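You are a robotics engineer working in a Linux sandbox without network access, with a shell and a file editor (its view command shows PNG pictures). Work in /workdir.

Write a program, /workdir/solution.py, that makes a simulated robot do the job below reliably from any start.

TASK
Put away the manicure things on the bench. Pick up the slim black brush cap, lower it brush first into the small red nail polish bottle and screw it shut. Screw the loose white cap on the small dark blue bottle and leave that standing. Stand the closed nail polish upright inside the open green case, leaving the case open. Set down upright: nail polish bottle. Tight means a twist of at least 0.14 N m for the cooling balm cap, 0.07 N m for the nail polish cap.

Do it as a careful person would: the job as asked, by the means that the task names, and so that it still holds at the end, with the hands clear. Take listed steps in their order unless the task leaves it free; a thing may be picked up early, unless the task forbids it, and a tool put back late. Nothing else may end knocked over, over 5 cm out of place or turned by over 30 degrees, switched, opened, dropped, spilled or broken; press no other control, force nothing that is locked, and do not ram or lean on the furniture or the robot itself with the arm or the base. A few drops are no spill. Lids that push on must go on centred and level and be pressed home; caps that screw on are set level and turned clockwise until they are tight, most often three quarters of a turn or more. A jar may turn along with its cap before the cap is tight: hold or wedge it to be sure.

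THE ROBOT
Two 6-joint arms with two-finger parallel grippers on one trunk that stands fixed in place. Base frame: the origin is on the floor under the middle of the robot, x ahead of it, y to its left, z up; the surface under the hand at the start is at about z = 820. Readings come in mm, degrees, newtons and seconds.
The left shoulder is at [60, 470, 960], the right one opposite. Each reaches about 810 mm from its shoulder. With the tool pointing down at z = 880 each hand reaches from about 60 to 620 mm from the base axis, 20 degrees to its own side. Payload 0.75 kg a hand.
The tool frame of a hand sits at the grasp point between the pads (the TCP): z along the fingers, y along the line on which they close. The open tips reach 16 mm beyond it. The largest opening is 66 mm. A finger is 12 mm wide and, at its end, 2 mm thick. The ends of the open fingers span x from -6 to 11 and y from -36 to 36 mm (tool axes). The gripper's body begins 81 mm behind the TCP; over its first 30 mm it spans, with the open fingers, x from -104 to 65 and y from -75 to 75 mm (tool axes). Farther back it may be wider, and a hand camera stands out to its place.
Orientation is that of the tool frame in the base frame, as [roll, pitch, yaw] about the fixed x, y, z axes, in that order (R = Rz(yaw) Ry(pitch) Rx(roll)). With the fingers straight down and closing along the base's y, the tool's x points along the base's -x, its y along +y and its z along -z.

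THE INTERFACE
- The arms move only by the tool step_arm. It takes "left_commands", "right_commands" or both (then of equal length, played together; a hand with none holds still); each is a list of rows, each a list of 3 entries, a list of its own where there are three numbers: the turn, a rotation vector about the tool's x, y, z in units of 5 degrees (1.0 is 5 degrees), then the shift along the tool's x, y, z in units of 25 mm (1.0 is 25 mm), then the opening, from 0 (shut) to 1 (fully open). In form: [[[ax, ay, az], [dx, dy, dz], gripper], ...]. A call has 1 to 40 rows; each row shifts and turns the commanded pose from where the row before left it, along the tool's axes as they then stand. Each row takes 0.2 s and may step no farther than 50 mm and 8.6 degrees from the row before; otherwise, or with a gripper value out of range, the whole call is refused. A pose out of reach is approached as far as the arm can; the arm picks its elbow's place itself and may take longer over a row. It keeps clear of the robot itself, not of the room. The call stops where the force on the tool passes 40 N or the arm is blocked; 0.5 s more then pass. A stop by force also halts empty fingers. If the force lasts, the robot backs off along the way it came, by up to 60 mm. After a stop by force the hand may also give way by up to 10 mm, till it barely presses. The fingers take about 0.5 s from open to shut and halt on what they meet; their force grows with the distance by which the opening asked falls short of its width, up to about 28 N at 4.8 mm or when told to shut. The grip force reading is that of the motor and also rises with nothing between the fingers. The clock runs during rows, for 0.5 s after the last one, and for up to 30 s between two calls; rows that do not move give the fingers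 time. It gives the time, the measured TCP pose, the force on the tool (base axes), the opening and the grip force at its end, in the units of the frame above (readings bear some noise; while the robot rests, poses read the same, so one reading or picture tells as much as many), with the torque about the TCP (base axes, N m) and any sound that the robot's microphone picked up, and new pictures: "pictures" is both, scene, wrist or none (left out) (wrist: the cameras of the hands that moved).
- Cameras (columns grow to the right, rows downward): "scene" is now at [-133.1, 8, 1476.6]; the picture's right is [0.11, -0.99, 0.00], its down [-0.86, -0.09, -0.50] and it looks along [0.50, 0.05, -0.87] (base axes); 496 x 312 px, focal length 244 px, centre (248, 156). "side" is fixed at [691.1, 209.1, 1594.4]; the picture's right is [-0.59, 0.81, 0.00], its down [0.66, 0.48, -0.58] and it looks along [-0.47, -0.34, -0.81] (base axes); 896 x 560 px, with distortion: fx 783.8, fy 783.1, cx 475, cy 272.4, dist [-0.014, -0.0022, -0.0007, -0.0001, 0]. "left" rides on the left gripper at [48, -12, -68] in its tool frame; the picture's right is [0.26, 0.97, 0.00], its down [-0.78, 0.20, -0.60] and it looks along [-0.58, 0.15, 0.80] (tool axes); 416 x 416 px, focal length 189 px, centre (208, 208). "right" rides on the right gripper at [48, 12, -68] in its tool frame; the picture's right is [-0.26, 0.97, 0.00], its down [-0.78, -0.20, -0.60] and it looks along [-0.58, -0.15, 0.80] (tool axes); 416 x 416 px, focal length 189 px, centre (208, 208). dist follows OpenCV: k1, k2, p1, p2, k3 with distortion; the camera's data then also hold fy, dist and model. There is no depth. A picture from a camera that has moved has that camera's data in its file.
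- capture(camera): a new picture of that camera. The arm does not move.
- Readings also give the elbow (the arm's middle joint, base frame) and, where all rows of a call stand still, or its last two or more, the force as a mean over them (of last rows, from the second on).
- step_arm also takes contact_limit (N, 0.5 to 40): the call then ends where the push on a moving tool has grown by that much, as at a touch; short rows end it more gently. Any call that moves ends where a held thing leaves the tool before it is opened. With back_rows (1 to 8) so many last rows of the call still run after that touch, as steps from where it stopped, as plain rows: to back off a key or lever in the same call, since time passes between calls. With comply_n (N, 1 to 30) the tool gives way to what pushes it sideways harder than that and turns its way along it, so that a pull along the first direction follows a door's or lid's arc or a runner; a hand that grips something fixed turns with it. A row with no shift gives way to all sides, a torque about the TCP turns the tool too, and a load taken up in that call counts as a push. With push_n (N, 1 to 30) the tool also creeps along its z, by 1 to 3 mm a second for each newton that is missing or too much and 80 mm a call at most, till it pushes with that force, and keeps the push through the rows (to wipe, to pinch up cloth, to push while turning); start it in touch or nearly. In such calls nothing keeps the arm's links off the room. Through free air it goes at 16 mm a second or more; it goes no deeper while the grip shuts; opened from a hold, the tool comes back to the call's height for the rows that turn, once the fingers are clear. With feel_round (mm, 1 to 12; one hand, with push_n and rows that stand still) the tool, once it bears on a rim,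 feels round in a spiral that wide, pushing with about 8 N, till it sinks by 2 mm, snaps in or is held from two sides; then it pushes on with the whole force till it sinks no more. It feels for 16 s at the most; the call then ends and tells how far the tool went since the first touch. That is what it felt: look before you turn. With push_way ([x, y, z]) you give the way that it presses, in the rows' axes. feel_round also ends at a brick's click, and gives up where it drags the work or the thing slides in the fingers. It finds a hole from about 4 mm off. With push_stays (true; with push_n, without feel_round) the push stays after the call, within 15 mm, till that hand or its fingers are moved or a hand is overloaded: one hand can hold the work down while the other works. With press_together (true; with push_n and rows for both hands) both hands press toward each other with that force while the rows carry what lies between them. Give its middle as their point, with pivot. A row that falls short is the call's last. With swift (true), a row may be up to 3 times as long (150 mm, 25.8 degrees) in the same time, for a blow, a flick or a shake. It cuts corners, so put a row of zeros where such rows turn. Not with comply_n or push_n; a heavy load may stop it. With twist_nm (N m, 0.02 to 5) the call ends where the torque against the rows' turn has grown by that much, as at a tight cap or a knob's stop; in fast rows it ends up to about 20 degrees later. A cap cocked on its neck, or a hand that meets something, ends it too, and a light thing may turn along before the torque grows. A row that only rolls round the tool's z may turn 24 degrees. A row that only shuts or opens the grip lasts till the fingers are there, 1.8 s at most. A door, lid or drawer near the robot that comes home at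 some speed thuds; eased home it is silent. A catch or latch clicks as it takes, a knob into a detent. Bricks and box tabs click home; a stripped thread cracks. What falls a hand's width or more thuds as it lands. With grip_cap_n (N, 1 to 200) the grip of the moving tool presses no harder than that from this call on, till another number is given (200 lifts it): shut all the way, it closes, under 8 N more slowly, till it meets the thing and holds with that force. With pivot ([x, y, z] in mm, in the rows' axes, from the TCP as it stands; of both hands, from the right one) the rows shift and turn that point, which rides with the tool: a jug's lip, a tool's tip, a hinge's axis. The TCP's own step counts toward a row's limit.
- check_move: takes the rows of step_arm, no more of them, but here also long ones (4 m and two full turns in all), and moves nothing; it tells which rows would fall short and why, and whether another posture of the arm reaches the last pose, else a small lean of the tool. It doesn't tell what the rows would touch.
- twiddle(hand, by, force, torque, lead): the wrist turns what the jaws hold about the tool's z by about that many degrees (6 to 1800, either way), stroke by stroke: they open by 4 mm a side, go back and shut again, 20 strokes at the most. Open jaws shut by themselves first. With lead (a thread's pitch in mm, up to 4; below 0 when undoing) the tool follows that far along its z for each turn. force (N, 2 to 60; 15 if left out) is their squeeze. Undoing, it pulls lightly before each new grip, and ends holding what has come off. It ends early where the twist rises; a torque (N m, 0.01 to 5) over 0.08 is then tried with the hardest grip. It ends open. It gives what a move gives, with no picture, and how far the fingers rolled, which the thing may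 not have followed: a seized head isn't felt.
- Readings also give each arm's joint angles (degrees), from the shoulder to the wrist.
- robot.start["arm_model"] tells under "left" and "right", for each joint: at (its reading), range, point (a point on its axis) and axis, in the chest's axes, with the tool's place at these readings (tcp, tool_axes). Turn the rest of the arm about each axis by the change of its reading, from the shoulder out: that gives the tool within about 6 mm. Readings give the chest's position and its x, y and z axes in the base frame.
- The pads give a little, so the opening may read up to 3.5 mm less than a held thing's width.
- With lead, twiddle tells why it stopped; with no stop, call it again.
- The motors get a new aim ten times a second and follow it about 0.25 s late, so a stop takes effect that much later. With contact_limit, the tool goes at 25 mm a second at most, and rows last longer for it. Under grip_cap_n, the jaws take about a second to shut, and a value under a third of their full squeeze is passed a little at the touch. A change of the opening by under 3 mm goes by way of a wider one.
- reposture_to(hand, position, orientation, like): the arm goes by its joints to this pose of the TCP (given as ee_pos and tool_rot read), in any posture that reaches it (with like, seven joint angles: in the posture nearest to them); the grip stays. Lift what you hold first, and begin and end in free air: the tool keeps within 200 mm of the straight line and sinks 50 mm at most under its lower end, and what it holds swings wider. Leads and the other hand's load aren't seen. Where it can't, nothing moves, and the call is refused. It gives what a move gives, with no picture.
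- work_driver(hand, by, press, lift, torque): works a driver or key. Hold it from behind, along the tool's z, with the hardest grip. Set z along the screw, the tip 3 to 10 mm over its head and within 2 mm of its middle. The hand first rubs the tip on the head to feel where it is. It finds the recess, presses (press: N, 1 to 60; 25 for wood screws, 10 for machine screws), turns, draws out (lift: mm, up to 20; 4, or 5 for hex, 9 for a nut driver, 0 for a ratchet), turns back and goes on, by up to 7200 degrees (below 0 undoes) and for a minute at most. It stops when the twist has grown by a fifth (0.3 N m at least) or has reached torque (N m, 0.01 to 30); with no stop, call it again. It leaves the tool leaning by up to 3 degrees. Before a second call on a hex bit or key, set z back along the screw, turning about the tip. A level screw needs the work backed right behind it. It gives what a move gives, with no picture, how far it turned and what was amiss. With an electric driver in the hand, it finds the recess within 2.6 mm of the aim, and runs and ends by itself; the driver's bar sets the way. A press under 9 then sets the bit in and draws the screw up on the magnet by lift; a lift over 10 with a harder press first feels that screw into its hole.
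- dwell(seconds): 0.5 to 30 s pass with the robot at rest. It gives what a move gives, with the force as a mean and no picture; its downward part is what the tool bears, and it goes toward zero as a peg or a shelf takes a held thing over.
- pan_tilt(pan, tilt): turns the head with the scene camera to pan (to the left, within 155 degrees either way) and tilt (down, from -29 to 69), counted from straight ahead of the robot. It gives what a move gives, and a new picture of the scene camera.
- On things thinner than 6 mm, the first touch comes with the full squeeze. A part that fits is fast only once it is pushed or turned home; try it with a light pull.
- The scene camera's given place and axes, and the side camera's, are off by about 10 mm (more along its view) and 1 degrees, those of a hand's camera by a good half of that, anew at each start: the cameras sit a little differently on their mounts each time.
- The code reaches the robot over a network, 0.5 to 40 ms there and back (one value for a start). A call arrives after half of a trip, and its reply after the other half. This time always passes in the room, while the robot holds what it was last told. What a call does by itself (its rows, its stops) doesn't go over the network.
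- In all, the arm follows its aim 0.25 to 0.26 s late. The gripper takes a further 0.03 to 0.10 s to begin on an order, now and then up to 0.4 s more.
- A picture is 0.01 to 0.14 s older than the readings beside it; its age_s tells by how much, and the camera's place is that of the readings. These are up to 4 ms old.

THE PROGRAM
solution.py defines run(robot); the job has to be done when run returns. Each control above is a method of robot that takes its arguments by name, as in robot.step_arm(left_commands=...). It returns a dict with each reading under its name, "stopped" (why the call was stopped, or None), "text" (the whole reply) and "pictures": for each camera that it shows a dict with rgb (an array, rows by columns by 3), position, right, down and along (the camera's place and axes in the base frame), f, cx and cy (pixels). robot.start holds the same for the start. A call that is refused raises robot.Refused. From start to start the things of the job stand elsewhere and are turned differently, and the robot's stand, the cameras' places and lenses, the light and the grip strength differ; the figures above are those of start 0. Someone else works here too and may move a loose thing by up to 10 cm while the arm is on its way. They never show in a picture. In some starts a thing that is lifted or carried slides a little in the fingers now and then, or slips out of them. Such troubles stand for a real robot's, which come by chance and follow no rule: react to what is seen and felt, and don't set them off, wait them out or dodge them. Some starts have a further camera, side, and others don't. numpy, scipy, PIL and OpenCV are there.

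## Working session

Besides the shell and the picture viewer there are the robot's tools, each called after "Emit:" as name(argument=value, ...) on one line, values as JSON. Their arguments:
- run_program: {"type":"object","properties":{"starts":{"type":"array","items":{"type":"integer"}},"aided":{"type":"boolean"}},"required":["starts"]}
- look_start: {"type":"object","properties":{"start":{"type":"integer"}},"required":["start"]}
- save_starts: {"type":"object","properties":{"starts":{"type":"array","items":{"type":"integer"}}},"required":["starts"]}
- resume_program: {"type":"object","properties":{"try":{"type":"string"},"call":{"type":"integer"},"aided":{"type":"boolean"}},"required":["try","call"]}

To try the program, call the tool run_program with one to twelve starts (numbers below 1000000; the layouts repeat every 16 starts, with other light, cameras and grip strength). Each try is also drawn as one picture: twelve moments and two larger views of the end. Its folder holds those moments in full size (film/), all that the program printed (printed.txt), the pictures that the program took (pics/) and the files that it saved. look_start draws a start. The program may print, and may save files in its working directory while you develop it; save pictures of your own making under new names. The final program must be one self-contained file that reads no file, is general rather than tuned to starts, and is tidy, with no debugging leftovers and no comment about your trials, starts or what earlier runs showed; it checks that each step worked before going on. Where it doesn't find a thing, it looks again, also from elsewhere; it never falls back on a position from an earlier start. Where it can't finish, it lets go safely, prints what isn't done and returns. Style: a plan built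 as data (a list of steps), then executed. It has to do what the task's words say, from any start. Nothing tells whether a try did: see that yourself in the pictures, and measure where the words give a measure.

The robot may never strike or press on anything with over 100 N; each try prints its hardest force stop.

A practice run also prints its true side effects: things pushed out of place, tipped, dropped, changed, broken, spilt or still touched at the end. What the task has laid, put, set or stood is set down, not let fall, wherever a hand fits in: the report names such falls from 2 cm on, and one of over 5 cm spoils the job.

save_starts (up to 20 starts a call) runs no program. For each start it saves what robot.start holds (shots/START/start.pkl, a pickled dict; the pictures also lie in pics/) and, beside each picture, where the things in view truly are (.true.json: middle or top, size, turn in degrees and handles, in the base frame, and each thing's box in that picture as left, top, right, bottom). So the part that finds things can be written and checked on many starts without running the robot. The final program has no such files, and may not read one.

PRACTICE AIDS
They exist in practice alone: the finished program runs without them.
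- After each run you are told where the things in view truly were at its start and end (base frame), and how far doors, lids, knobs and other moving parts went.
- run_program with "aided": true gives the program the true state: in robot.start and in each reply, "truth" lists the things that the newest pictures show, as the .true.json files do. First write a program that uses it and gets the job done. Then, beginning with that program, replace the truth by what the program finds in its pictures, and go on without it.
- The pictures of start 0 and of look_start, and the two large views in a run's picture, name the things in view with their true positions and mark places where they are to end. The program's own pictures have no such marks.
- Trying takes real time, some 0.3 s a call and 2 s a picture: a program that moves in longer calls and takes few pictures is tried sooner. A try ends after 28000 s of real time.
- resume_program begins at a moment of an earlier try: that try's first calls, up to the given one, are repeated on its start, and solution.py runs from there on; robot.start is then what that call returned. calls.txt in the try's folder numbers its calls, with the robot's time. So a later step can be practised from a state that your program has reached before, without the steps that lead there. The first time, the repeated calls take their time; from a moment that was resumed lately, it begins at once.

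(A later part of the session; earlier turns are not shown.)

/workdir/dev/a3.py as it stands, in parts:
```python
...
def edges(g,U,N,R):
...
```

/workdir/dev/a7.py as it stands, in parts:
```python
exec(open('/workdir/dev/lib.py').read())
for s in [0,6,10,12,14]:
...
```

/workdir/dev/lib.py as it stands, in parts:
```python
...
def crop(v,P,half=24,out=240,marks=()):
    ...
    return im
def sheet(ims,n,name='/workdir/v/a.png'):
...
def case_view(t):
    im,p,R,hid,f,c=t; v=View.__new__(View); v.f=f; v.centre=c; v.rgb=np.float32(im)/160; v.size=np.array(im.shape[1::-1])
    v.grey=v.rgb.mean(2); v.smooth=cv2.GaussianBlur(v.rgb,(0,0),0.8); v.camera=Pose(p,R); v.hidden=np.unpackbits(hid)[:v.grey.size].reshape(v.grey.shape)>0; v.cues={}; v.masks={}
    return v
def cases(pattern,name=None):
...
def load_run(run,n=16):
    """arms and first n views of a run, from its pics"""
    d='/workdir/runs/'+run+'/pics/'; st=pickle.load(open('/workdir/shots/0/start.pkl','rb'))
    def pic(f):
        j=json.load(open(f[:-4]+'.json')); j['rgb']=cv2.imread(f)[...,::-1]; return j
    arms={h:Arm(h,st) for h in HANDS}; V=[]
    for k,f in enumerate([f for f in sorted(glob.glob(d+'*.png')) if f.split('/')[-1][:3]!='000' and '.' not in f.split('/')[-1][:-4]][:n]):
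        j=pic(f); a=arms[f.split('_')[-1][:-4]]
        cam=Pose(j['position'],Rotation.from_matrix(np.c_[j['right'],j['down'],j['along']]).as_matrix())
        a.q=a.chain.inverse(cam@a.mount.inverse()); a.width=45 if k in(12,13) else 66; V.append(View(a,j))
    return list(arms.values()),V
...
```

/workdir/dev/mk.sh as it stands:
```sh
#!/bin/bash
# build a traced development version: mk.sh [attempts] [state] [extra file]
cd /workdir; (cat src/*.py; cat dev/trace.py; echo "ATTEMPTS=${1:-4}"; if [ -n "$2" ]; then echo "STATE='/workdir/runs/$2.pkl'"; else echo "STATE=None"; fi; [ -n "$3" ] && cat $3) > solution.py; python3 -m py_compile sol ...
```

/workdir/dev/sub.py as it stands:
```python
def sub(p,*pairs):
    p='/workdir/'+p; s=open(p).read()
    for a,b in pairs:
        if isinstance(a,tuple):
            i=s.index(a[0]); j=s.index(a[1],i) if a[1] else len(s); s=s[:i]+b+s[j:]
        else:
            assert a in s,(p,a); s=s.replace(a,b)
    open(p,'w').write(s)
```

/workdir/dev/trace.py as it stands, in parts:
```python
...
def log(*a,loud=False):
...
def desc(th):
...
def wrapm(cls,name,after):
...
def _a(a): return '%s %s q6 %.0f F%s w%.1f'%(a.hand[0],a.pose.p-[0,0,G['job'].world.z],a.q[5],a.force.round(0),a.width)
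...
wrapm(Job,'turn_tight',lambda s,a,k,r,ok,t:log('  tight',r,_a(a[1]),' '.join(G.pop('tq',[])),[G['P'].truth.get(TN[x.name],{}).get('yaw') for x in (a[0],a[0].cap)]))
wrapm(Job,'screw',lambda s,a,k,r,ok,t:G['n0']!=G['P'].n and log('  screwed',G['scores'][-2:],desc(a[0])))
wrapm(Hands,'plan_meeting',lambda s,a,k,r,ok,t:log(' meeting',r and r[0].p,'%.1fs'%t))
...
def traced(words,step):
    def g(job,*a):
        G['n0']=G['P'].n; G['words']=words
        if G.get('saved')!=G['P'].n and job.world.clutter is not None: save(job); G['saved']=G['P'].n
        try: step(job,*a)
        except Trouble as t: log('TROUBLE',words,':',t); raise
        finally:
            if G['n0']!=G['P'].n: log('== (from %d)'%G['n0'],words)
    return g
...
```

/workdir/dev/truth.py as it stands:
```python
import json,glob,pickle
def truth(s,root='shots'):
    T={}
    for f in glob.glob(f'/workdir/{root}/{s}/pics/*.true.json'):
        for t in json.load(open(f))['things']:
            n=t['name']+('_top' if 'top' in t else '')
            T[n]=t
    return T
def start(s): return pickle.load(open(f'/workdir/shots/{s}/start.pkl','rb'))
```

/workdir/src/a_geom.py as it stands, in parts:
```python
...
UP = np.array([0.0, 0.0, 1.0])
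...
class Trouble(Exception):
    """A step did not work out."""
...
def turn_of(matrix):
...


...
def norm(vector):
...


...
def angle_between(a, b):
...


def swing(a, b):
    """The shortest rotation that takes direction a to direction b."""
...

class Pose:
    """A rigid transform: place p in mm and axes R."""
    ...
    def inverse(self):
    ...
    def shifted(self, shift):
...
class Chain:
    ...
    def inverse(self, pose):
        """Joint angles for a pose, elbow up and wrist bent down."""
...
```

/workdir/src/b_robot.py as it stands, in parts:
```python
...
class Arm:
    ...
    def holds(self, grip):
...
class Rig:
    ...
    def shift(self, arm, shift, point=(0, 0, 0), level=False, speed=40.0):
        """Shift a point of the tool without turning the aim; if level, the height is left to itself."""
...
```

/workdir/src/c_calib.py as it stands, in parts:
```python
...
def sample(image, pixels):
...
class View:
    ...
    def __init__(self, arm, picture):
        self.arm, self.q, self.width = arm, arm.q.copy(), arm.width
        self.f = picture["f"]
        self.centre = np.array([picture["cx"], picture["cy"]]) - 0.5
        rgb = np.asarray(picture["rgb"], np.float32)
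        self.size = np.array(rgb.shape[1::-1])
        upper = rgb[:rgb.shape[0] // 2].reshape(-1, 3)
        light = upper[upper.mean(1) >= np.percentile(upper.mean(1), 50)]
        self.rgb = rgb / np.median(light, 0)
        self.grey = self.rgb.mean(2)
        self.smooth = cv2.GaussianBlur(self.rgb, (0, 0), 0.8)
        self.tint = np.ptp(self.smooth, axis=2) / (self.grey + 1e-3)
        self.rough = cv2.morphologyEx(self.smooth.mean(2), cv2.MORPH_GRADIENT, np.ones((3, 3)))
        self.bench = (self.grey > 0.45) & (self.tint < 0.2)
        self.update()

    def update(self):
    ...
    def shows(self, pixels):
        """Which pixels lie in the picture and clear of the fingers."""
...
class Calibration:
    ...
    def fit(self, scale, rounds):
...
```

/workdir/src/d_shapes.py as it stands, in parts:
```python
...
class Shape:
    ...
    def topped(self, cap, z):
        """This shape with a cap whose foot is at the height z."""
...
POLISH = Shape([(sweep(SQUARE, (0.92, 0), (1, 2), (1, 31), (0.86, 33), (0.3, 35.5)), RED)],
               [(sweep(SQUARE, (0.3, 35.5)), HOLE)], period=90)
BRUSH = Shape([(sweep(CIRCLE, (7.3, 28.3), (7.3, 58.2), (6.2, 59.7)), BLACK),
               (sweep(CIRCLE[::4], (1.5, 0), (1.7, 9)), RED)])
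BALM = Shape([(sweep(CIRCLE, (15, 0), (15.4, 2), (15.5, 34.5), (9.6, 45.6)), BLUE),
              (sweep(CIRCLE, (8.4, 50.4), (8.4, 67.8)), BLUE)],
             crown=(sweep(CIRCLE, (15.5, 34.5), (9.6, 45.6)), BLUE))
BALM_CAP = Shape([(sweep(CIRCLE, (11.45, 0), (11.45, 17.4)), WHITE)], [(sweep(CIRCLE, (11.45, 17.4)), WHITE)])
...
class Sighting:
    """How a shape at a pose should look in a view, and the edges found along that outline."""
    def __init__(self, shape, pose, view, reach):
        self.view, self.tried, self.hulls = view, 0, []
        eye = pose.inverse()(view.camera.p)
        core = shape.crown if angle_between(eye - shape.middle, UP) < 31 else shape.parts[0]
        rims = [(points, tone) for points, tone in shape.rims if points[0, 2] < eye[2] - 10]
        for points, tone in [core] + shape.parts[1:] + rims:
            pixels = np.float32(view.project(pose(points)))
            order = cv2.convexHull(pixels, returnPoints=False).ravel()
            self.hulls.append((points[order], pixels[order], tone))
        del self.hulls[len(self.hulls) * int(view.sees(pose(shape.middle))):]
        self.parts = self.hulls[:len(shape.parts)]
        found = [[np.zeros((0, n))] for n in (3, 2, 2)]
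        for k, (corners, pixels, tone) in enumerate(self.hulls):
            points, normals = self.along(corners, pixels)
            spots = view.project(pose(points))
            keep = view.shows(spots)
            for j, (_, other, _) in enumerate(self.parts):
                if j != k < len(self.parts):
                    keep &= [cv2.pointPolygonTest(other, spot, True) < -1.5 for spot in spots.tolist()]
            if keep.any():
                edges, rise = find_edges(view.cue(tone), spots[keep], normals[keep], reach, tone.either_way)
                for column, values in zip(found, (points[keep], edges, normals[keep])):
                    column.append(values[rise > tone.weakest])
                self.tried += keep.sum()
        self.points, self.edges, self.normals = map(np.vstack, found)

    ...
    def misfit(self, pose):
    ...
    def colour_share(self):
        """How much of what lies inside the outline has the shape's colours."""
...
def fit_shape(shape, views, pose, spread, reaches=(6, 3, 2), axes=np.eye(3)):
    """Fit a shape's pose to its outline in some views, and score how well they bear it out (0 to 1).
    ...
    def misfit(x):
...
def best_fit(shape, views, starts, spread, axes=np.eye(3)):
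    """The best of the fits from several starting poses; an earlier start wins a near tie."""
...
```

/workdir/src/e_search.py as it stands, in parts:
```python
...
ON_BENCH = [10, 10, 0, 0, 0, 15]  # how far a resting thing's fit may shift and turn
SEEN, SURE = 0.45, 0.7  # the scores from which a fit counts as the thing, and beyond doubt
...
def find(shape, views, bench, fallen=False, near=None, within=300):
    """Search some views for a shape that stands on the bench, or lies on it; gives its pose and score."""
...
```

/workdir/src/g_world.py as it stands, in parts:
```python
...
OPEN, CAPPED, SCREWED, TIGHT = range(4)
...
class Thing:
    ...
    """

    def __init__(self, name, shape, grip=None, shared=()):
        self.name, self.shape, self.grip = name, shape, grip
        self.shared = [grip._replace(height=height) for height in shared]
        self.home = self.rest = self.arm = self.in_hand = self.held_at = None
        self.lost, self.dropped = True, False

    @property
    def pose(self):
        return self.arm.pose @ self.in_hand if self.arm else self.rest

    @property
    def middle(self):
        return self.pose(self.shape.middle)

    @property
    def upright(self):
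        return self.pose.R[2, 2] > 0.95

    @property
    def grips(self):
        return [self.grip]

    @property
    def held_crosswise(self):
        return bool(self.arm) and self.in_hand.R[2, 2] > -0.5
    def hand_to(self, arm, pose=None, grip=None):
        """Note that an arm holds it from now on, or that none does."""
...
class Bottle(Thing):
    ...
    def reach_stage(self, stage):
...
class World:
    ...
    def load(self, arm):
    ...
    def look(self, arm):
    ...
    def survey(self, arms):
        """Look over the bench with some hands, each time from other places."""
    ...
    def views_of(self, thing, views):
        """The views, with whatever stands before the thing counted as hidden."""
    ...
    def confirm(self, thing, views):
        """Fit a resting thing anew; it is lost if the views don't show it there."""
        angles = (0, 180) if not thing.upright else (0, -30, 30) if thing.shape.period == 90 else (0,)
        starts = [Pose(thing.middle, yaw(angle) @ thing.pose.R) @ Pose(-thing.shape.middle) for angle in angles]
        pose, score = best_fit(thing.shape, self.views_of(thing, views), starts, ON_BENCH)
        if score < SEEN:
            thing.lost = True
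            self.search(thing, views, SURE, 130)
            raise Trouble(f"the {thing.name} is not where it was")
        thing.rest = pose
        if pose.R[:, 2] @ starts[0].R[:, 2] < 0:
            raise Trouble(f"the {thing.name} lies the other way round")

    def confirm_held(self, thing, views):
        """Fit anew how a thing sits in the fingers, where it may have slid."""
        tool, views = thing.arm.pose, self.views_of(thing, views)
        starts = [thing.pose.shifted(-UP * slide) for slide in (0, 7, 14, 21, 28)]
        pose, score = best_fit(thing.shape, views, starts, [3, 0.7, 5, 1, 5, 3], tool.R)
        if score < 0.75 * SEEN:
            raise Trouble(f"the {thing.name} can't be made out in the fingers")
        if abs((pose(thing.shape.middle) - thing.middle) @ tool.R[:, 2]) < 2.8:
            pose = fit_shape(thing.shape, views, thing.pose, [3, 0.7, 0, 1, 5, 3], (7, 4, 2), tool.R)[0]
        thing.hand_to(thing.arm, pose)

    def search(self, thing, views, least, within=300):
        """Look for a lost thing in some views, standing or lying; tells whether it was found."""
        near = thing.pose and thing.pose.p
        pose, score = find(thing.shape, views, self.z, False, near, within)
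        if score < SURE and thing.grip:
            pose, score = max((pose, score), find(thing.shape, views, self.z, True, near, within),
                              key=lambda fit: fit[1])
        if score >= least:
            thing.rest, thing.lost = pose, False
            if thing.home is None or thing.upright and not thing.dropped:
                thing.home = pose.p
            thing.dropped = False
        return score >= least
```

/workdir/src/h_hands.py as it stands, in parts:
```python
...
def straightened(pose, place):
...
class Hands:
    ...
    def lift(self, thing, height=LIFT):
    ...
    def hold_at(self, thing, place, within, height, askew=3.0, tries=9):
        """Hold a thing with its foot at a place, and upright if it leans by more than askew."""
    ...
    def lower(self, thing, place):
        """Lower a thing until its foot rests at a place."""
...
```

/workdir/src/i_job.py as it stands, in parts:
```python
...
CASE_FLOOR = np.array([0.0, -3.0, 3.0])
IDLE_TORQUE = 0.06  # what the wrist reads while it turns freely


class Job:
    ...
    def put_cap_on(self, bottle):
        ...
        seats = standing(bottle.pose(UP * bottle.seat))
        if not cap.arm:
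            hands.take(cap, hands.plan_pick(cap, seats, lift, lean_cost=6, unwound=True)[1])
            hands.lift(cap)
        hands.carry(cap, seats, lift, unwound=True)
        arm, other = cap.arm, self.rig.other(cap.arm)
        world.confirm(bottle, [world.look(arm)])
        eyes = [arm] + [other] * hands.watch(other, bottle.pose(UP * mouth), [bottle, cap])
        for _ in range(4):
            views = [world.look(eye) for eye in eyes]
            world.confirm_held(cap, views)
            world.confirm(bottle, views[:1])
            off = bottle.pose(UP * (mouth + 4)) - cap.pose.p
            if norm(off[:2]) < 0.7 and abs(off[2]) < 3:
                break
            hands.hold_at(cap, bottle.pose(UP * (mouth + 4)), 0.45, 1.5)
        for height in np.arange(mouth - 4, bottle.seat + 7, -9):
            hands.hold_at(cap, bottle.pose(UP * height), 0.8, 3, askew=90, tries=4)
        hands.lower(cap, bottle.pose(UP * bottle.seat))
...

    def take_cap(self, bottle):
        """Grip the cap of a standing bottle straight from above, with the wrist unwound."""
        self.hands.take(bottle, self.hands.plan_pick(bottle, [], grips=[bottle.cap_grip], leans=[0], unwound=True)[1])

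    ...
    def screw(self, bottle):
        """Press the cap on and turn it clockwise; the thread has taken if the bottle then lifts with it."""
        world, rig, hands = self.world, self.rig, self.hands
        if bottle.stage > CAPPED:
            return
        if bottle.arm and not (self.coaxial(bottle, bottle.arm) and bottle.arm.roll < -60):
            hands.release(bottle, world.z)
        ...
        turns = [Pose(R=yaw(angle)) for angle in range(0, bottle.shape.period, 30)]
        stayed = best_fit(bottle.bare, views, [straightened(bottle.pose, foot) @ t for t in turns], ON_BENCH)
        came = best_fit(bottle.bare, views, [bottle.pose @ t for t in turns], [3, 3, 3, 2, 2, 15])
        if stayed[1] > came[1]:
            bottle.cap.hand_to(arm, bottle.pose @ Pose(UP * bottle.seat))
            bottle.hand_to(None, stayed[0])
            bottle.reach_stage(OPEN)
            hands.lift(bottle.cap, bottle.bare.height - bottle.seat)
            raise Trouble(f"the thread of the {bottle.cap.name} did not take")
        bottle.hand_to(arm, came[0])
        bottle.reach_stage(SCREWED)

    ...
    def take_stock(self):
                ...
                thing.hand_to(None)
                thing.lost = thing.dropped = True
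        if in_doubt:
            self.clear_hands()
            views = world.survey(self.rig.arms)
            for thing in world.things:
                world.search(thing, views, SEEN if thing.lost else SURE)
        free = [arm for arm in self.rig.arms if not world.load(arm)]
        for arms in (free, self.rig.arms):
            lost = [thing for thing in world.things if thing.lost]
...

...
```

View /workdir/v/a.png

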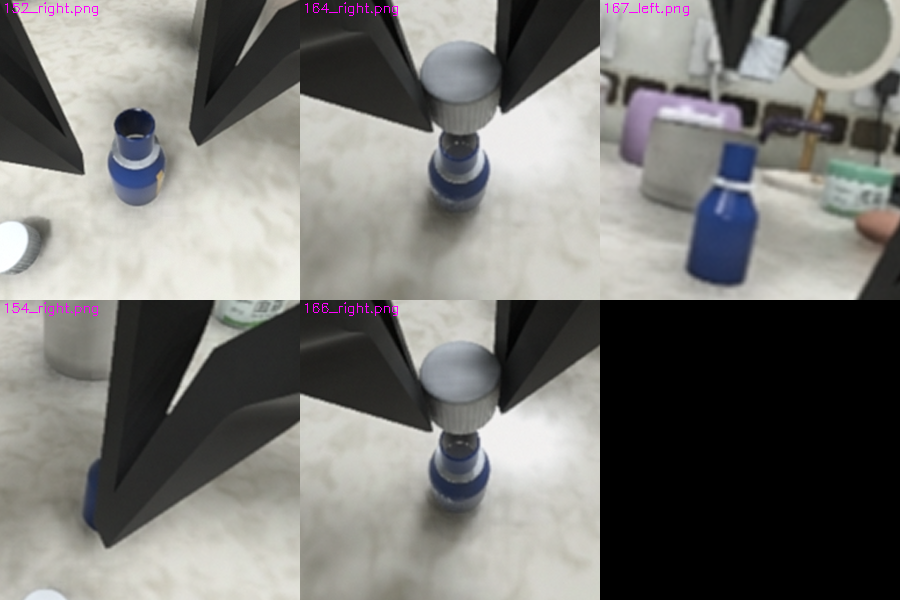

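```bash
cd /workdir/dev; cat > a26.py <<'E'
from lib import *
import collections
name=sys.argv[1]; SH={'white cap':(BALM_CAP,BALM,'blue bottle'),'brush cap':(BRUSH,POLISH,'nail polish')}[name]
res=collections.defaultdict(list)
for f in sorted(glob.glob('/workdir/runs/0[12]*/cases.pkl')):
    C=pickle.load(open(f,'rb')); ih=None; first=None
    for k,c in enumerate(C):
        if c['name']==SH[2] and not c['tool'] and not c['stage'] and ih is None: first=c
        if c['name']!=name or not c['truth']: continue
        if not c['tool']: ih=None; continue
        T=Pose(*c['tool']); P=Pose(c['p'],c['R'])
        if ih is None: ih=T.inverse()@P
        b=C[k+1] if k+1<len(C) else None
        if not b or b['name']!=SH[2] or b['n']!=c['n']: continue
        V=[case_view(t) for t in c['views']]; P0=T@ih
        if abs((P0(SH[0].middle)-c['truth']['centre']-c['off'])[2])>2.5: print('slid',f.split('/')[-2],c['n']); continue
        def berr(b): 
            bp,_=best_fit(SH[1],[case_view(t) for t in b['views']],[Pose(b['p'],b['R'])],ON_BENCH); return bp(SH[1].middle)-b['truth']['centre']-b['off']
        eb=berr(b); e1=berr(first); low=P.p[2]-c['z']<SH[1].height+9
        res['bottle',low].append(np.r_[eb@T.R,0,0]); res['bottle1',low].append(np.r_[e1@T.R,0,0])
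        for key,sp,VV in (('prior',None,V),('free',[3,.7,0,1,5,3],V),('xy',[3,.7,0,0,0,0],V),('xy1',[3,.7,0,0,0,0],V[:1]),('free1',[3,.7,0,1,5,3],V[:1])):
            p,s=fit_shape(SH[0],VV,P0,sp,(7,4,2),T.R) if sp else (P0,0)
            e=p(SH[0].middle)-c['truth']['centre']-c['off']; tl=turn_of(swing(P0.R[:,2],p.R[:,2]))@T.R
            res[key,low].append(np.r_[e@T.R,tl[1],s])
            res[key+'-b',low].append(np.r_[(e-eb)@T.R,tl[1],s])
for k in sorted(res):
    v=np.array(res[k]); print(k,len(v),'mean',v.mean(0),'sd',v.std(0),'max',abs(v[:,:2]).max(0))
E
python3 a26.py "white cap"
```

```text
slid 022_start10 162
slid 022_start10 166
('bottle', np.False_) 18 mean [0.63 0.04 0.1  0.   0.  ] sd [0.73 0.41 0.02 0.   0.  ] max [2.09 1.26]
('bottle', np.True_) 21 mean [0.92 0.07 0.09 0.   0.  ] sd [0.77 0.41 0.04 0.   0.  ] max [2.53 1.17]
('bottle1', np.False_) 18 mean [0.69 0.02 0.1  0.   0.  ] sd [0.83 0.43 0.02 0.   0.  ] max [2.16 1.31]
('bottle1', np.True_) 21 mean [ 0.73 -0.02  0.09  0.    0.  ] sd [0.81 0.42 0.04 0.   0.  ] max [2.16 1.31]
('free', np.False_) 18 mean [ 0.47 -0.18  0.22  2.06  0.86] sd [1.26 0.45 0.83 1.33 0.09] max [2.88 0.93]
('free', np.True_) 21 mean [ 0.68 -0.09  0.25  2.2   0.83] sd [1.37 0.55 1.04 1.48 0.09] max [3.56 1.59]
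('free-b', np.False_) 18 mean [-0.16 -0.22  0.12  2.06  0.86] sd [0.95 0.34 0.83 1.33 0.09] max [2.4  0.84]
('free-b', np.True_) 21 mean [-0.24 -0.16  0.16  2.2   0.83] sd [1.03 0.47 1.05 1.48 0.09] max [2.74 1.13]
('free1', np.False_) 18 mean [ 0.47 -0.18  0.22  2.05  0.89] sd [1.26 0.45 0.83 1.34 0.09] max [2.88 0.94]
('free1', np.True_) 21 mean [ 0.68 -0.09  0.25  2.17  0.86] sd [1.37 0.55 1.04 1.48 0.08] max [3.56 1.59]
('free1-b', np.False_) 18 mean [-0.16 -0.22  0.12  2.05  0.89] sd [0.95 0.34 0.83 1.34 0.09] max [2.4  0.84]
('free1-b', np.True_) 21 mean [-0.23 -0.16  0.16  2.17  0.86] sd [1.03 0.47 1.05 1.48 0.08] max [2.74 1.13]
('prior', np.False_) 18 mean [ 0.53 -0.15  0.22  0.    0.  ] sd [1.01 0.47 0.83 0.   0.  ] max [2.51 0.99]
('prior', np.True_) 21 mean [ 0.65 -0.12  0.25  0.    0.  ] sd [1.1  0.54 1.04 0.   0.  ] max [2.51 1.54]
('prior-b', np.False_) 18 mean [-0.1  -0.2   0.12  0.    0.  ] sd [0.65 0.36 0.83 0.   0.  ] max [1.35 0.78]
('prior-b', np.True_) 21 mean [-0.27 -0.19  0.16  0.    0.  ] sd [0.67 0.43 1.05 0.   0.  ] max [1.29 0.9 ]
('xy', np.False_) 18 mean [ 0.39 -0.18  0.22  0.    0.77] sd [1.2  0.46 0.83 0.   0.14] max [2.21 0.97]
('xy', np.True_) 21 mean [ 0.59 -0.12  0.25  0.    0.76] sd [1.34 0.55 1.04 0.   0.13] max [2.88 1.61]
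('xy-b', np.False_) 18 mean [-0.24 -0.22  0.12  0.    0.77] sd [0.86 0.36 0.83 0.   0.14] max [1.72 0.95]
('xy-b', np.True_) 21 mean [-0.33 -0.19  0.16  0.    0.76] sd [0.97 0.48 1.05 0.   0.13] max [2.08 1.07]
('xy1', np.False_) 18 mean [ 0.39 -0.18  0.22  0.    0.8 ] sd [1.2  0.46 0.83 0.   0.14] max [2.21 0.97]
('xy1', np.True_) 21 mean [ 0.59 -0.12  0.25  0.    0.79] sd [1.34 0.55 1.04 0.   0.13] max [2.9  1.61]
('xy1-b', np.False_) 18 mean [-0.24 -0.22  0.12  0.    0.8 ] sd [0.86 0.36 0.83 0.   0.14] max [1.71 0.95]
('xy1-b', np.True_) 21 mean [-0.33 -0.19  0.16  0.    0.79] sd [0.97 0.48 1.05 0.   0.13] max [2.08 1.07]
```

```bash
cd /workdir/dev; python3 a26.py "brush cap" | grep -v False_; cd ..; for r in runs/0{19,20,22}*; do echo -n "$r "; grep -A14 "fit.*cap.*inhand" $r/log.txt | grep -B1 "lower" | grep -v "^--" | sed -E 's/.*F\[ *(-?[0-9]+)\. +(-?[0-9]+)\. +(-?[0-9]+)\.\].*w([0-9.]+)( off (.*))?/Fz\3 w\4 \6/' | tr '\n' '|' | sed 's/  */ /g' | cut -c1-200; echo; done
```

```text
slid 016_start4 74
slid 020_start4 58
slid 020_start4 67
slid 020_start4 73
('bottle', np.True_) 29 mean [ 0.12 -0.21 -0.74  0.    0.  ] sd [0.86 0.57 0.03 0.   0.  ] max [1.55 1.29]
('bottle1', np.True_) 29 mean [ 0.02 -0.22 -0.74  0.    0.  ] sd [0.75 0.55 0.03 0.   0.  ] max [1.3  1.28]
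('free', np.True_) 29 mean [ 0.42 -0.2  -0.   -1.07  0.72] sd [0.9  0.67 0.94 0.84 0.06] max [1.8  1.67]
('free-b', np.True_) 29 mean [ 0.3   0.    0.74 -1.07  0.72] sd [0.65 0.51 0.92 0.84 0.06] max [1.59 1.37]
('free1', np.True_) 29 mean [ 0.44 -0.24 -0.   -1.01  0.86] sd [0.94 0.7  0.94 0.81 0.05] max [1.87 1.85]
('free1-b', np.True_) 29 mean [ 0.32 -0.04  0.74 -1.01  0.86] sd [0.64 0.51 0.92 0.81 0.05] max [1.6  1.43]
('prior', np.True_) 29 mean [ 0.93 -0.24 -0.    0.    0.  ] sd [0.88 0.66 0.94 0.   0.  ] max [2.4  1.86]
('prior-b', np.True_) 29 mean [ 0.8  -0.03  0.74  0.    0.  ] sd [0.45 0.4  0.92 0.   0.  ] max [1.84 1.19]
('xy', np.True_) 29 mean [ 0.78 -0.08 -0.    0.    0.66] sd [1.04 0.66 0.94 0.   0.09] max [2.44 1.75]
('xy-b', np.True_) 29 mean [0.66 0.12 0.74 0.   0.66] sd [0.82 0.54 0.92 0.   0.09] max [2.4  1.67]
('xy1', np.True_) 29 mean [ 0.8  -0.11 -0.    0.    0.78] sd [1.05 0.68 0.94 0.   0.09] max [2.47 1.83]
('xy1-b', np.True_) 29 mean [0.68 0.1  0.74 0.   0.78] sd [0.84 0.54 0.92 0.   0.09] max [2.51 1.74]
runs/019_start1 Fz6 w14.1 [-0.4 -0.1 0.2]|Fz9 w14.1 |[49 63s] fit 0.39 brush cap [ 357. -170. 10.] tilt0.9 inhand[-0.4 -0.2 0.3] a1.4 w14.1 | err[-0.2 0. -0.2] tilt0 yaw90.0 |[49 63s] == (from 24) lower the brush cap

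runs/019_start2 Fz6 w13.6 [ 0.2 -0. 1.4]|Fz11 w13.7 |[72 77s] fit 0.45 brush cap [437.3 -87. 10.7] tilt1.6 inhand[ 0.9 0.3 -0.8] a1.4 w13.7 | err[2.1 1.9 0.5] tilt1 yaw90.0 |[72 77s] == (from 24) lower the brush cap 

runs/019_start3 Fz4 w13.9 [0. 0.5 0.6]|Fz9 w13.9 |[79 104s] fit 0.46 brush cap [323.2 -90.2 9.5] tilt1.3 inhand[-0.2 0.1 0.6] a3.6 w13.9 | err[-0.5 0.6 -1.6] tilt2 yaw89.0 |[79 104s] == (from 40) lower the brush cap 

runs/019_start4 
runs/020_start4 Fz6 w14.3 [-0.1 -0.1 0.4]|Fz9 w14.3 |[79 92s] fit 0.56 brush cap [ 386.4 -159. 9.7] tilt1.9 inhand[-1.1 -0.1 5.1] a0.6 w14.3 | err[-0.9 0.5 -1.5] tilt2 yaw93.0 |[79 92s] == (from 45) lower the brush c

runs/020_start5 
runs/020_start6 Fz6 w14.2 [-0.4 -0.6 0.3]|Fz9 w14.2 |[54 68s] fit 0.55 brush cap [336. -14.9 10.2] tilt1.0 inhand[-0.8 0.1 -0.6] a3.3 w14.2 | err[-0.9 0.5 -0.9] tilt2 yaw74.0 |[54 68s] == (from 24) lower the brush ca

runs/022_start10 Fz6 w13.9 [ 0.1 -0.4 -0.5]|Fz10 w13.9 |[90 102s] fit 0.49 brush cap [ 434.8 -131.3 10.3] tilt1.2 inhand[-0.8 0.1 -1. ] a1.6 w13.9 | err[ 0.7 -0.2 -0.8] tilt2 yaw74.0 |[90 102s] == (from 46) lower the 

runs/022_start11 Fz6 w13.8 [-0.7 -0.7 -1.1]|Fz11 w13.8 |[54 66s] fit 0.50 brush cap [ 449.6 -141.2 10.5] tilt2.2 inhand[ 0.2 0.1 -0.3] a4.4 w13.8 | err[-0.5 0.3 0.3] tilt1 yaw76.0 |[54 66s] == (from 24) lower the brus

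runs/022_start12 Fz5 w13.8 [1. 1.1 2.1]|Fz9 w13.8 |[80 108s] fit 0.40 brush cap [415.5 -51.4 9.6] tilt2.1 inhand[-1.5 -0.4 3.2] a0.4 w13.8 | err[-0.4 -0.7 -0.5] tilt2 yaw91.0 |[80 108s] == (from 50) lower the brush ca

runs/022_start13 Fz6 w14.0 [0.4 0.7 1. ]|Fz8 w14.1 |[58 69s] fit 0.49 brush cap [ 400.1 -109.3 10.7] tilt3.9 inhand[ 0.3 -0. -0.9] a1.8 w14.1 | err[ 2.3 -0. 0.5] tilt1 yaw75.0 |[58 69s] == (from 24) lower the brush ca

runs/022_start14 Fz6 w13.9 [ 0.1 -0.6 -0.9]|Fz9 w13.9 |[59 70s] fit 0.52 brush cap [390.9 -85.6 9.7] tilt1.8 inhand[-0.6 -0.1 -0.5] a0.7 w13.9 | err[-0.3 -0.6 -0.5] tilt2 yaw89.0 |[59 70s] == (from 24) lower the brush

runs/022_start15 Fz7 w13.8 [0.1 0.5 1. ]|Fz8 w13.8 |[70 76s] fit 0.41 brush cap [ 387.4 -187.1 10.2] tilt2.3 inhand[ 0.1 -0.2 0.2] a1.1 w13.8 | err[-1.2 0.7 -1. ] tilt1 yaw75.0 |[70 76s] == (from 37) lower the brush c

runs/022_start8 Fz6 w14.0 [-0.3 -0.1 0.6]|Fz10 w14.0 |[96 137s] fit 0.51 brush cap [ 334.3 -160. 10.3] tilt1.0 inhand[-0.6 -0. -0.1] a3.2 w14.0 | err[-0.9 0.4 0.2] tilt1 yaw76.0 |[96 137s] == (from 65) lower the brus

runs/022_start9 Fz5 w13.8 [0.5 0.2 0.7]|Fz10 w13.8 |[56 68s] fit 0.48 brush cap [348.3 -38.7 10.1] tilt2.5 inhand[-0.9 -0.1 0.3] a4.3 w13.8 | err[-0.7 -0.7 -0.1] tilt2 yaw90.0 |[56 68s] == (from 24) lower the brush c
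```

```bash
cd /workdir; ls runs/022_start15/pics | grep "^\(1[7-9]\|2[01]\).*png" | tr '\n' ' '; cd dev; python3 - <<'E'
from lib import *
d='/workdir/runs/022_start15/pics/'
fs=[f for f in sorted(glob.glob(d+'*.png')) if 185<int(f.split('/')[-1][:3])<203][:6]
ims=[]
for f in fs:
    j=json.load(open(f[:-4]+'.json')); im=cv2.imread(f)[...,::-1]; R=np.c_[j['right'],j['down'],j['along']]
    l=(np.array([405,-89,875])-j['position'])@R; c=l[:2]/l[2]*189+208; h=70*189/l[2]; k=150/h
    o=cv2.warpAffine(np.ascontiguousarray(im),np.array([[k,0,150-k*c[0]],[0,k,150-k*c[1]]]),(300,300),flags=cv2.INTER_CUBIC)[::-1,::-1].copy()
    cv2.putText(o,f.split('/')[-1],(2,12),0,.45,(255,0,255),1); ims.append(o)
sheet(ims,6)
E
```

```text
176_right.png 177_left.png 187_right.png 188_left.png 197_right.png 198_left.png 204_right.png 205_left.png 210_right.png 211_left.png 215_right.png 
```

View /workdir/v/a.png

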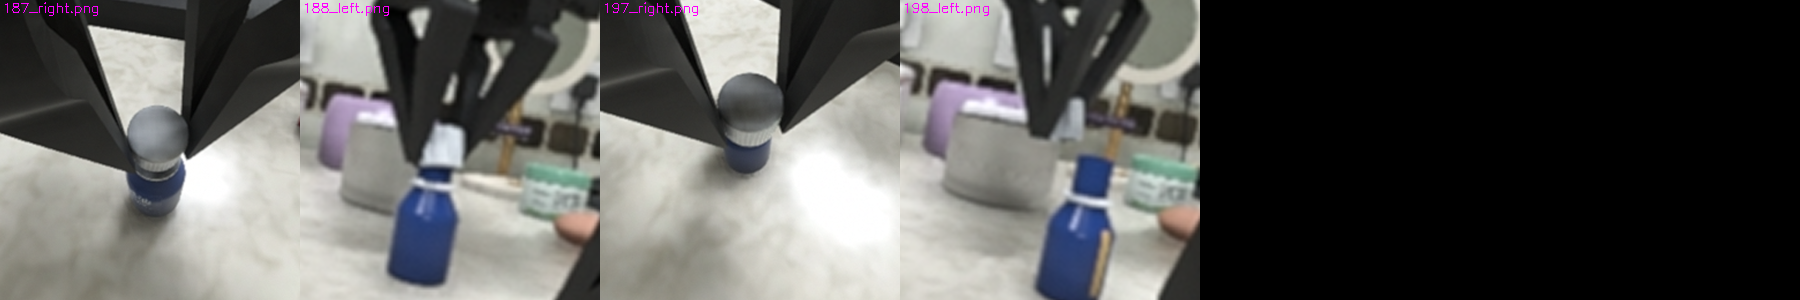

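```bash
cd /workdir/dev; cat > a27.py <<'E'
from lib import *
ims=[]
for c in cases('0[12]*','white cap'):
    if c['tool']: continue
    v=case_view(c['views'][0]); P=Pose(c['p'],c['R']); p,s=best_fit(BALM_CAP,[v],[P],ON_BENCH)
    S=Sighting(BALM_CAP,p,v,2); m=abs(S.misfit(p))<1
    im=crop(v,p(BALM_CAP.middle),32,200,[(S.edges[m],(0,255,0)),(S.edges[~m],(255,0,0))])[::-1,::-1].copy()
    cv2.putText(im,'%s %.2f c%.2f'%(c['run'],s,S.colour_share()),(2,12),0,.42,(255,0,255),1); ims.append((s,im))
ims.sort(key=lambda x:x[0]); print([round(s,2) for s,_ in ims]); sheet([i for _,i in ims[:7]],7)
E
python3 a27.py
```

```text
[0.44, 0.53, 0.84, 0.85, 0.87, 0.87, 0.89, 0.89, 0.9, 0.9, 0.9, 0.91, 0.91, 0.91, 0.92, 0.92, 0.92, 0.92, 0.92]
```

View /workdir/v/a.png

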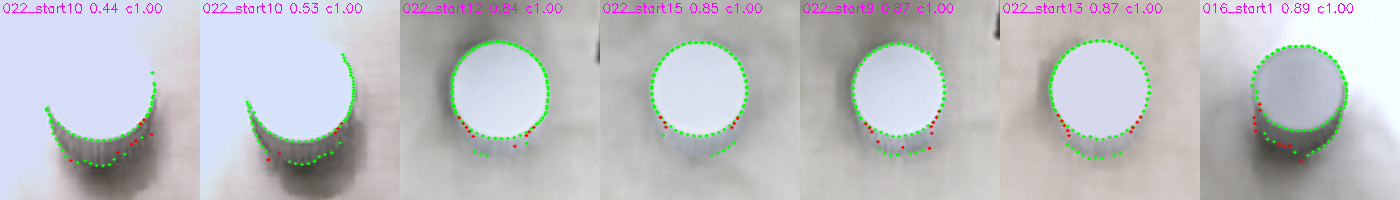

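```bash
cd /workdir
cd dev; python3 - <<'E'
from sub import sub
sub('src/c_calib.py',
("""        self.bench = (self.grey > 0.45) & (self.tint < 0.2)
""","""        self.bench = (self.grey > 0.45) & (self.tint < 0.2)
        self.glare = np.float32(rgb.min(2) > 249)
"""))
sub('dev/lib.py',("v.cues={}; v.masks={}","v.cues={}; v.masks={}; v.glare=np.float32(np.all(v.rgb>=v.rgb.max((0,1))-0.025,-1))"))
sub('src/d_shapes.py',
("""            keep = view.shows(spots)
""","""            keep = view.shows(spots)
            if tone.either_way:
                keep &= sample(view.glare, spots + 3 * normals) < 0.5
"""))
sub('src/g_world.py',
(("    def confirm_held(self","    def search(self"),'''    def confirm_held(self, thing, views):
        """Fit anew how a thing sits in the fingers: as it was gripped, or slid, unless the views show otherwise."""
        tool, views = thing.arm.pose, self.views_of(thing, views)
        way = tool.R[:, 2] if thing.held_crosswise else -thing.pose.R[:, 2]
        starts = [thing.pose.shifted(way * slide) for slide in (0, 7, 14, 21, 28)]
        pose, score = best_fit(thing.shape, views, starts, [3, 0.7, 5, 1, 5, 3], tool.R)
        if score < 0.75 * SEEN or not thing.arm.holds(thing.held_at):
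            raise Trouble(f"the {thing.name} can't be made out in the fingers")
        moved = pose(thing.shape.middle) - thing.middle
        slide = moved @ way * (abs(moved @ way) > 2.8)
        if abs((moved - slide * way) @ tool.R[:, 2]) < 2.8:
            plain = thing.pose.shifted(way * slide)
            pose = fit_shape(thing.shape, views, plain, [3, 0.7, 0, 1, 5, 3], (7, 4, 2), tool.R)[0]
            if norm(pose.p - plain.p) < 2.2 and angle_between(pose.R[:, 2], plain.R[:, 2]) < 6:
                pose = plain
        thing.hand_to(thing.arm, pose)

    def recognise(self, bottle, views):
        """Tell anew whether a resting bottle has its cap on, by whether that cap is to be seen elsewhere."""
        cap = bottle.cap
        pose, score = max((find(cap.shape, views, self.z, fallen) for fallen in (False, True)), key=lambda fit: fit[1])
        if bottle.stage > OPEN and score > SURE and norm((pose(cap.shape.middle) - bottle.middle)[:2]) > 30:
            bottle.reach_stage(OPEN)
            cap.lost = cap.dropped = True
        elif bottle.stage == OPEN and cap.lost and score < SEEN:
            if find(bottle.bare.topped(cap.shape, bottle.seat), views, self.z)[1] > SURE:
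                bottle.reach_stage(CAPPED)

'''),
("""    @property
    def held_by_cap(self):
        return bool(self.arm) and self.held_at.width == self.cap.grip.width
""","""    @property
    def held_by_cap(self):
        return bool(self.arm) and self.held_at.width == self.cap.grip.width

    def leave_cap(self):
        \"\"\"Note that the hand holds only the cap, and that the bottle has to be looked for.\"\"\"
        self.cap.hand_to(self.arm, self.pose @ Pose(UP * self.seat), self.cap.grip)
        self.hand_to(None)
        self.reach_stage(OPEN)
        self.lost = self.dropped = True
"""))
sub('src/i_job.py',
("IDLE_TORQUE = 0.06  # what the wrist reads while it turns freely\n",
 "IDLE_TORQUE = 0.06  # what the wrist reads while it turns freely\nNUDGES = [(0, 0, 0), (-1.7, 0, 0), (1.7, 0, 0), (0, -1.7, 0), (0, 1.7, 0)]  # where a cap feels for the neck, in tool axes\n"),
(("        for _ in range(4):\n            views = [world.look(eye) for eye in eyes]\n            world.confirm_held(cap","    def take_cap"),'''        if not any(self.enter(bottle, eyes, nudge) for nudge in NUDGES):
            hands.lift(cap)
            raise Trouble(f"the {cap.name} does not find the neck")
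        for height in np.arange(mouth - 13, bottle.seat + 7, -9):
            hands.hold_at(cap, bottle.pose(UP * height), 0.8, 3, askew=90, tries=4)
        hands.lower(cap, bottle.pose(UP * bottle.seat))
        with contextlib.suppress(Trouble):
            world.confirm_held(cap, [world.look(eye) for eye in eyes])
        if cap.pose.p[2] > world.z + bottle.seat + 7 or angle_between(cap.pose.R[:, 2], UP) > 9:
            hands.lift(cap, lift)
            raise Trouble(f"the {cap.name} did not go level onto the neck")
        cap.hand_to(None)
        bottle.reach_stage(CAPPED)
        bottle.hand_to(arm, grip=bottle.cap_grip)

    def enter(self, bottle, eyes, nudge):
        """Line a cap up over its bottle and lower it a little; tells whether it passed the neck's rim."""
        world, cap, arm = self.world, bottle.cap, bottle.cap.arm
        mouth = world.z + bottle.bare.height
        if cap.pose.p[2] < mouth + 2:
            self.rig.shift(arm, UP * 9)
        for _ in range(4):
            views = [world.look(eye) for eye in eyes]
            world.confirm_held(cap, views)
            world.confirm(bottle, views[:1])
            over = np.r_[(bottle.pose.p + arm.pose.R @ nudge)[:2], mouth + 4]
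            if norm((over - cap.pose.p)[:2]) < 0.7 and abs((over - cap.pose.p)[2]) < 3:
                break
            self.hands.hold_at(cap, over, 0.45, 1.5)
        for _ in range(2):
            self.rig.shift(arm, over - UP * 9.5 - cap.pose.p, speed=20)
            if cap.pose.p[2] < mouth - 3:
                return True
        return False

'''),
(("        stayed = best_fit(bottle.bare","        bottle.hand_to(arm, came[0])"),'''        stayed = best_fit(bottle.bare, views, [straightened(bottle.pose, foot) @ t for t in turns], ON_BENCH)
        came = best_fit(bottle.bare, views, [bottle.pose @ t for t in turns], [3, 3, 3, 2, 2, 15])
        if came[1] < max(stayed[1], 0.75 * SEEN):
            bottle.leave_cap()
            hands.lift(bottle.cap, bottle.bare.height - bottle.seat + 10)
            raise Trouble(f"the thread of the {bottle.cap.name} did not take")
'''),
("""            views = world.survey(self.rig.arms)
            for thing in world.things:
""","""            views = world.survey(self.rig.arms)
            for bottle in (world.polish, world.balm):
                world.recognise(bottle, views)
            for thing in world.things:
"""))
sub('dev/trace.py',
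("wrapm(Job,'screw',lambda s,a,k,r,ok,t:G['n0']!=G['P'].n and log('  screwed',G['scores'][-2:],desc(a[0])))","wrapm(Job,'enter',lambda s,a,k,r,ok,t:log('  enter',r,a[2],'foot %.1f'%(a[0].cap.pose.p[2]-s.world.z-a[0].bare.height),_a(a[0].cap.arm)))"),
("log('== (from %d)'%G['n0'],words)","log('== (from %d)'%G['n0'],words,G['scores'][-2:] if words[:5]=='screw' else '')"))
E
python3 a27.py; cd ..; dev/mk.sh 6
```

```text
[0.65, 0.74, 0.84, 0.85, 0.87, 0.87, 0.87, 0.89, 0.9, 0.9, 0.9, 0.91, 0.91, 0.91, 0.92, 0.92, 0.92, 0.92, 0.92]
```

```bash
cd /workdir/dev; python3 - <<'E'
from sub import sub
sub('src/g_world.py',
("        self.lost, self.dropped = True, False\n","        self.lost = True\n"),
("self.lost = self.dropped = True","self.lost = True"),
("cap.lost = cap.dropped = True","cap.lost = True"),
("""            if thing.home is None or thing.upright and not thing.dropped:
                thing.home = pose.p
            thing.dropped = False
""","""            if thing.home is None or thing.upright and not thing.held_at:
                thing.home = pose.p
"""))
sub('src/i_job.py',("thing.lost = thing.dropped = True","thing.lost = True"))
E
cd ..; grep -n dropped src/*.py; dev/mk.sh 6
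```

```text
(no output)
```

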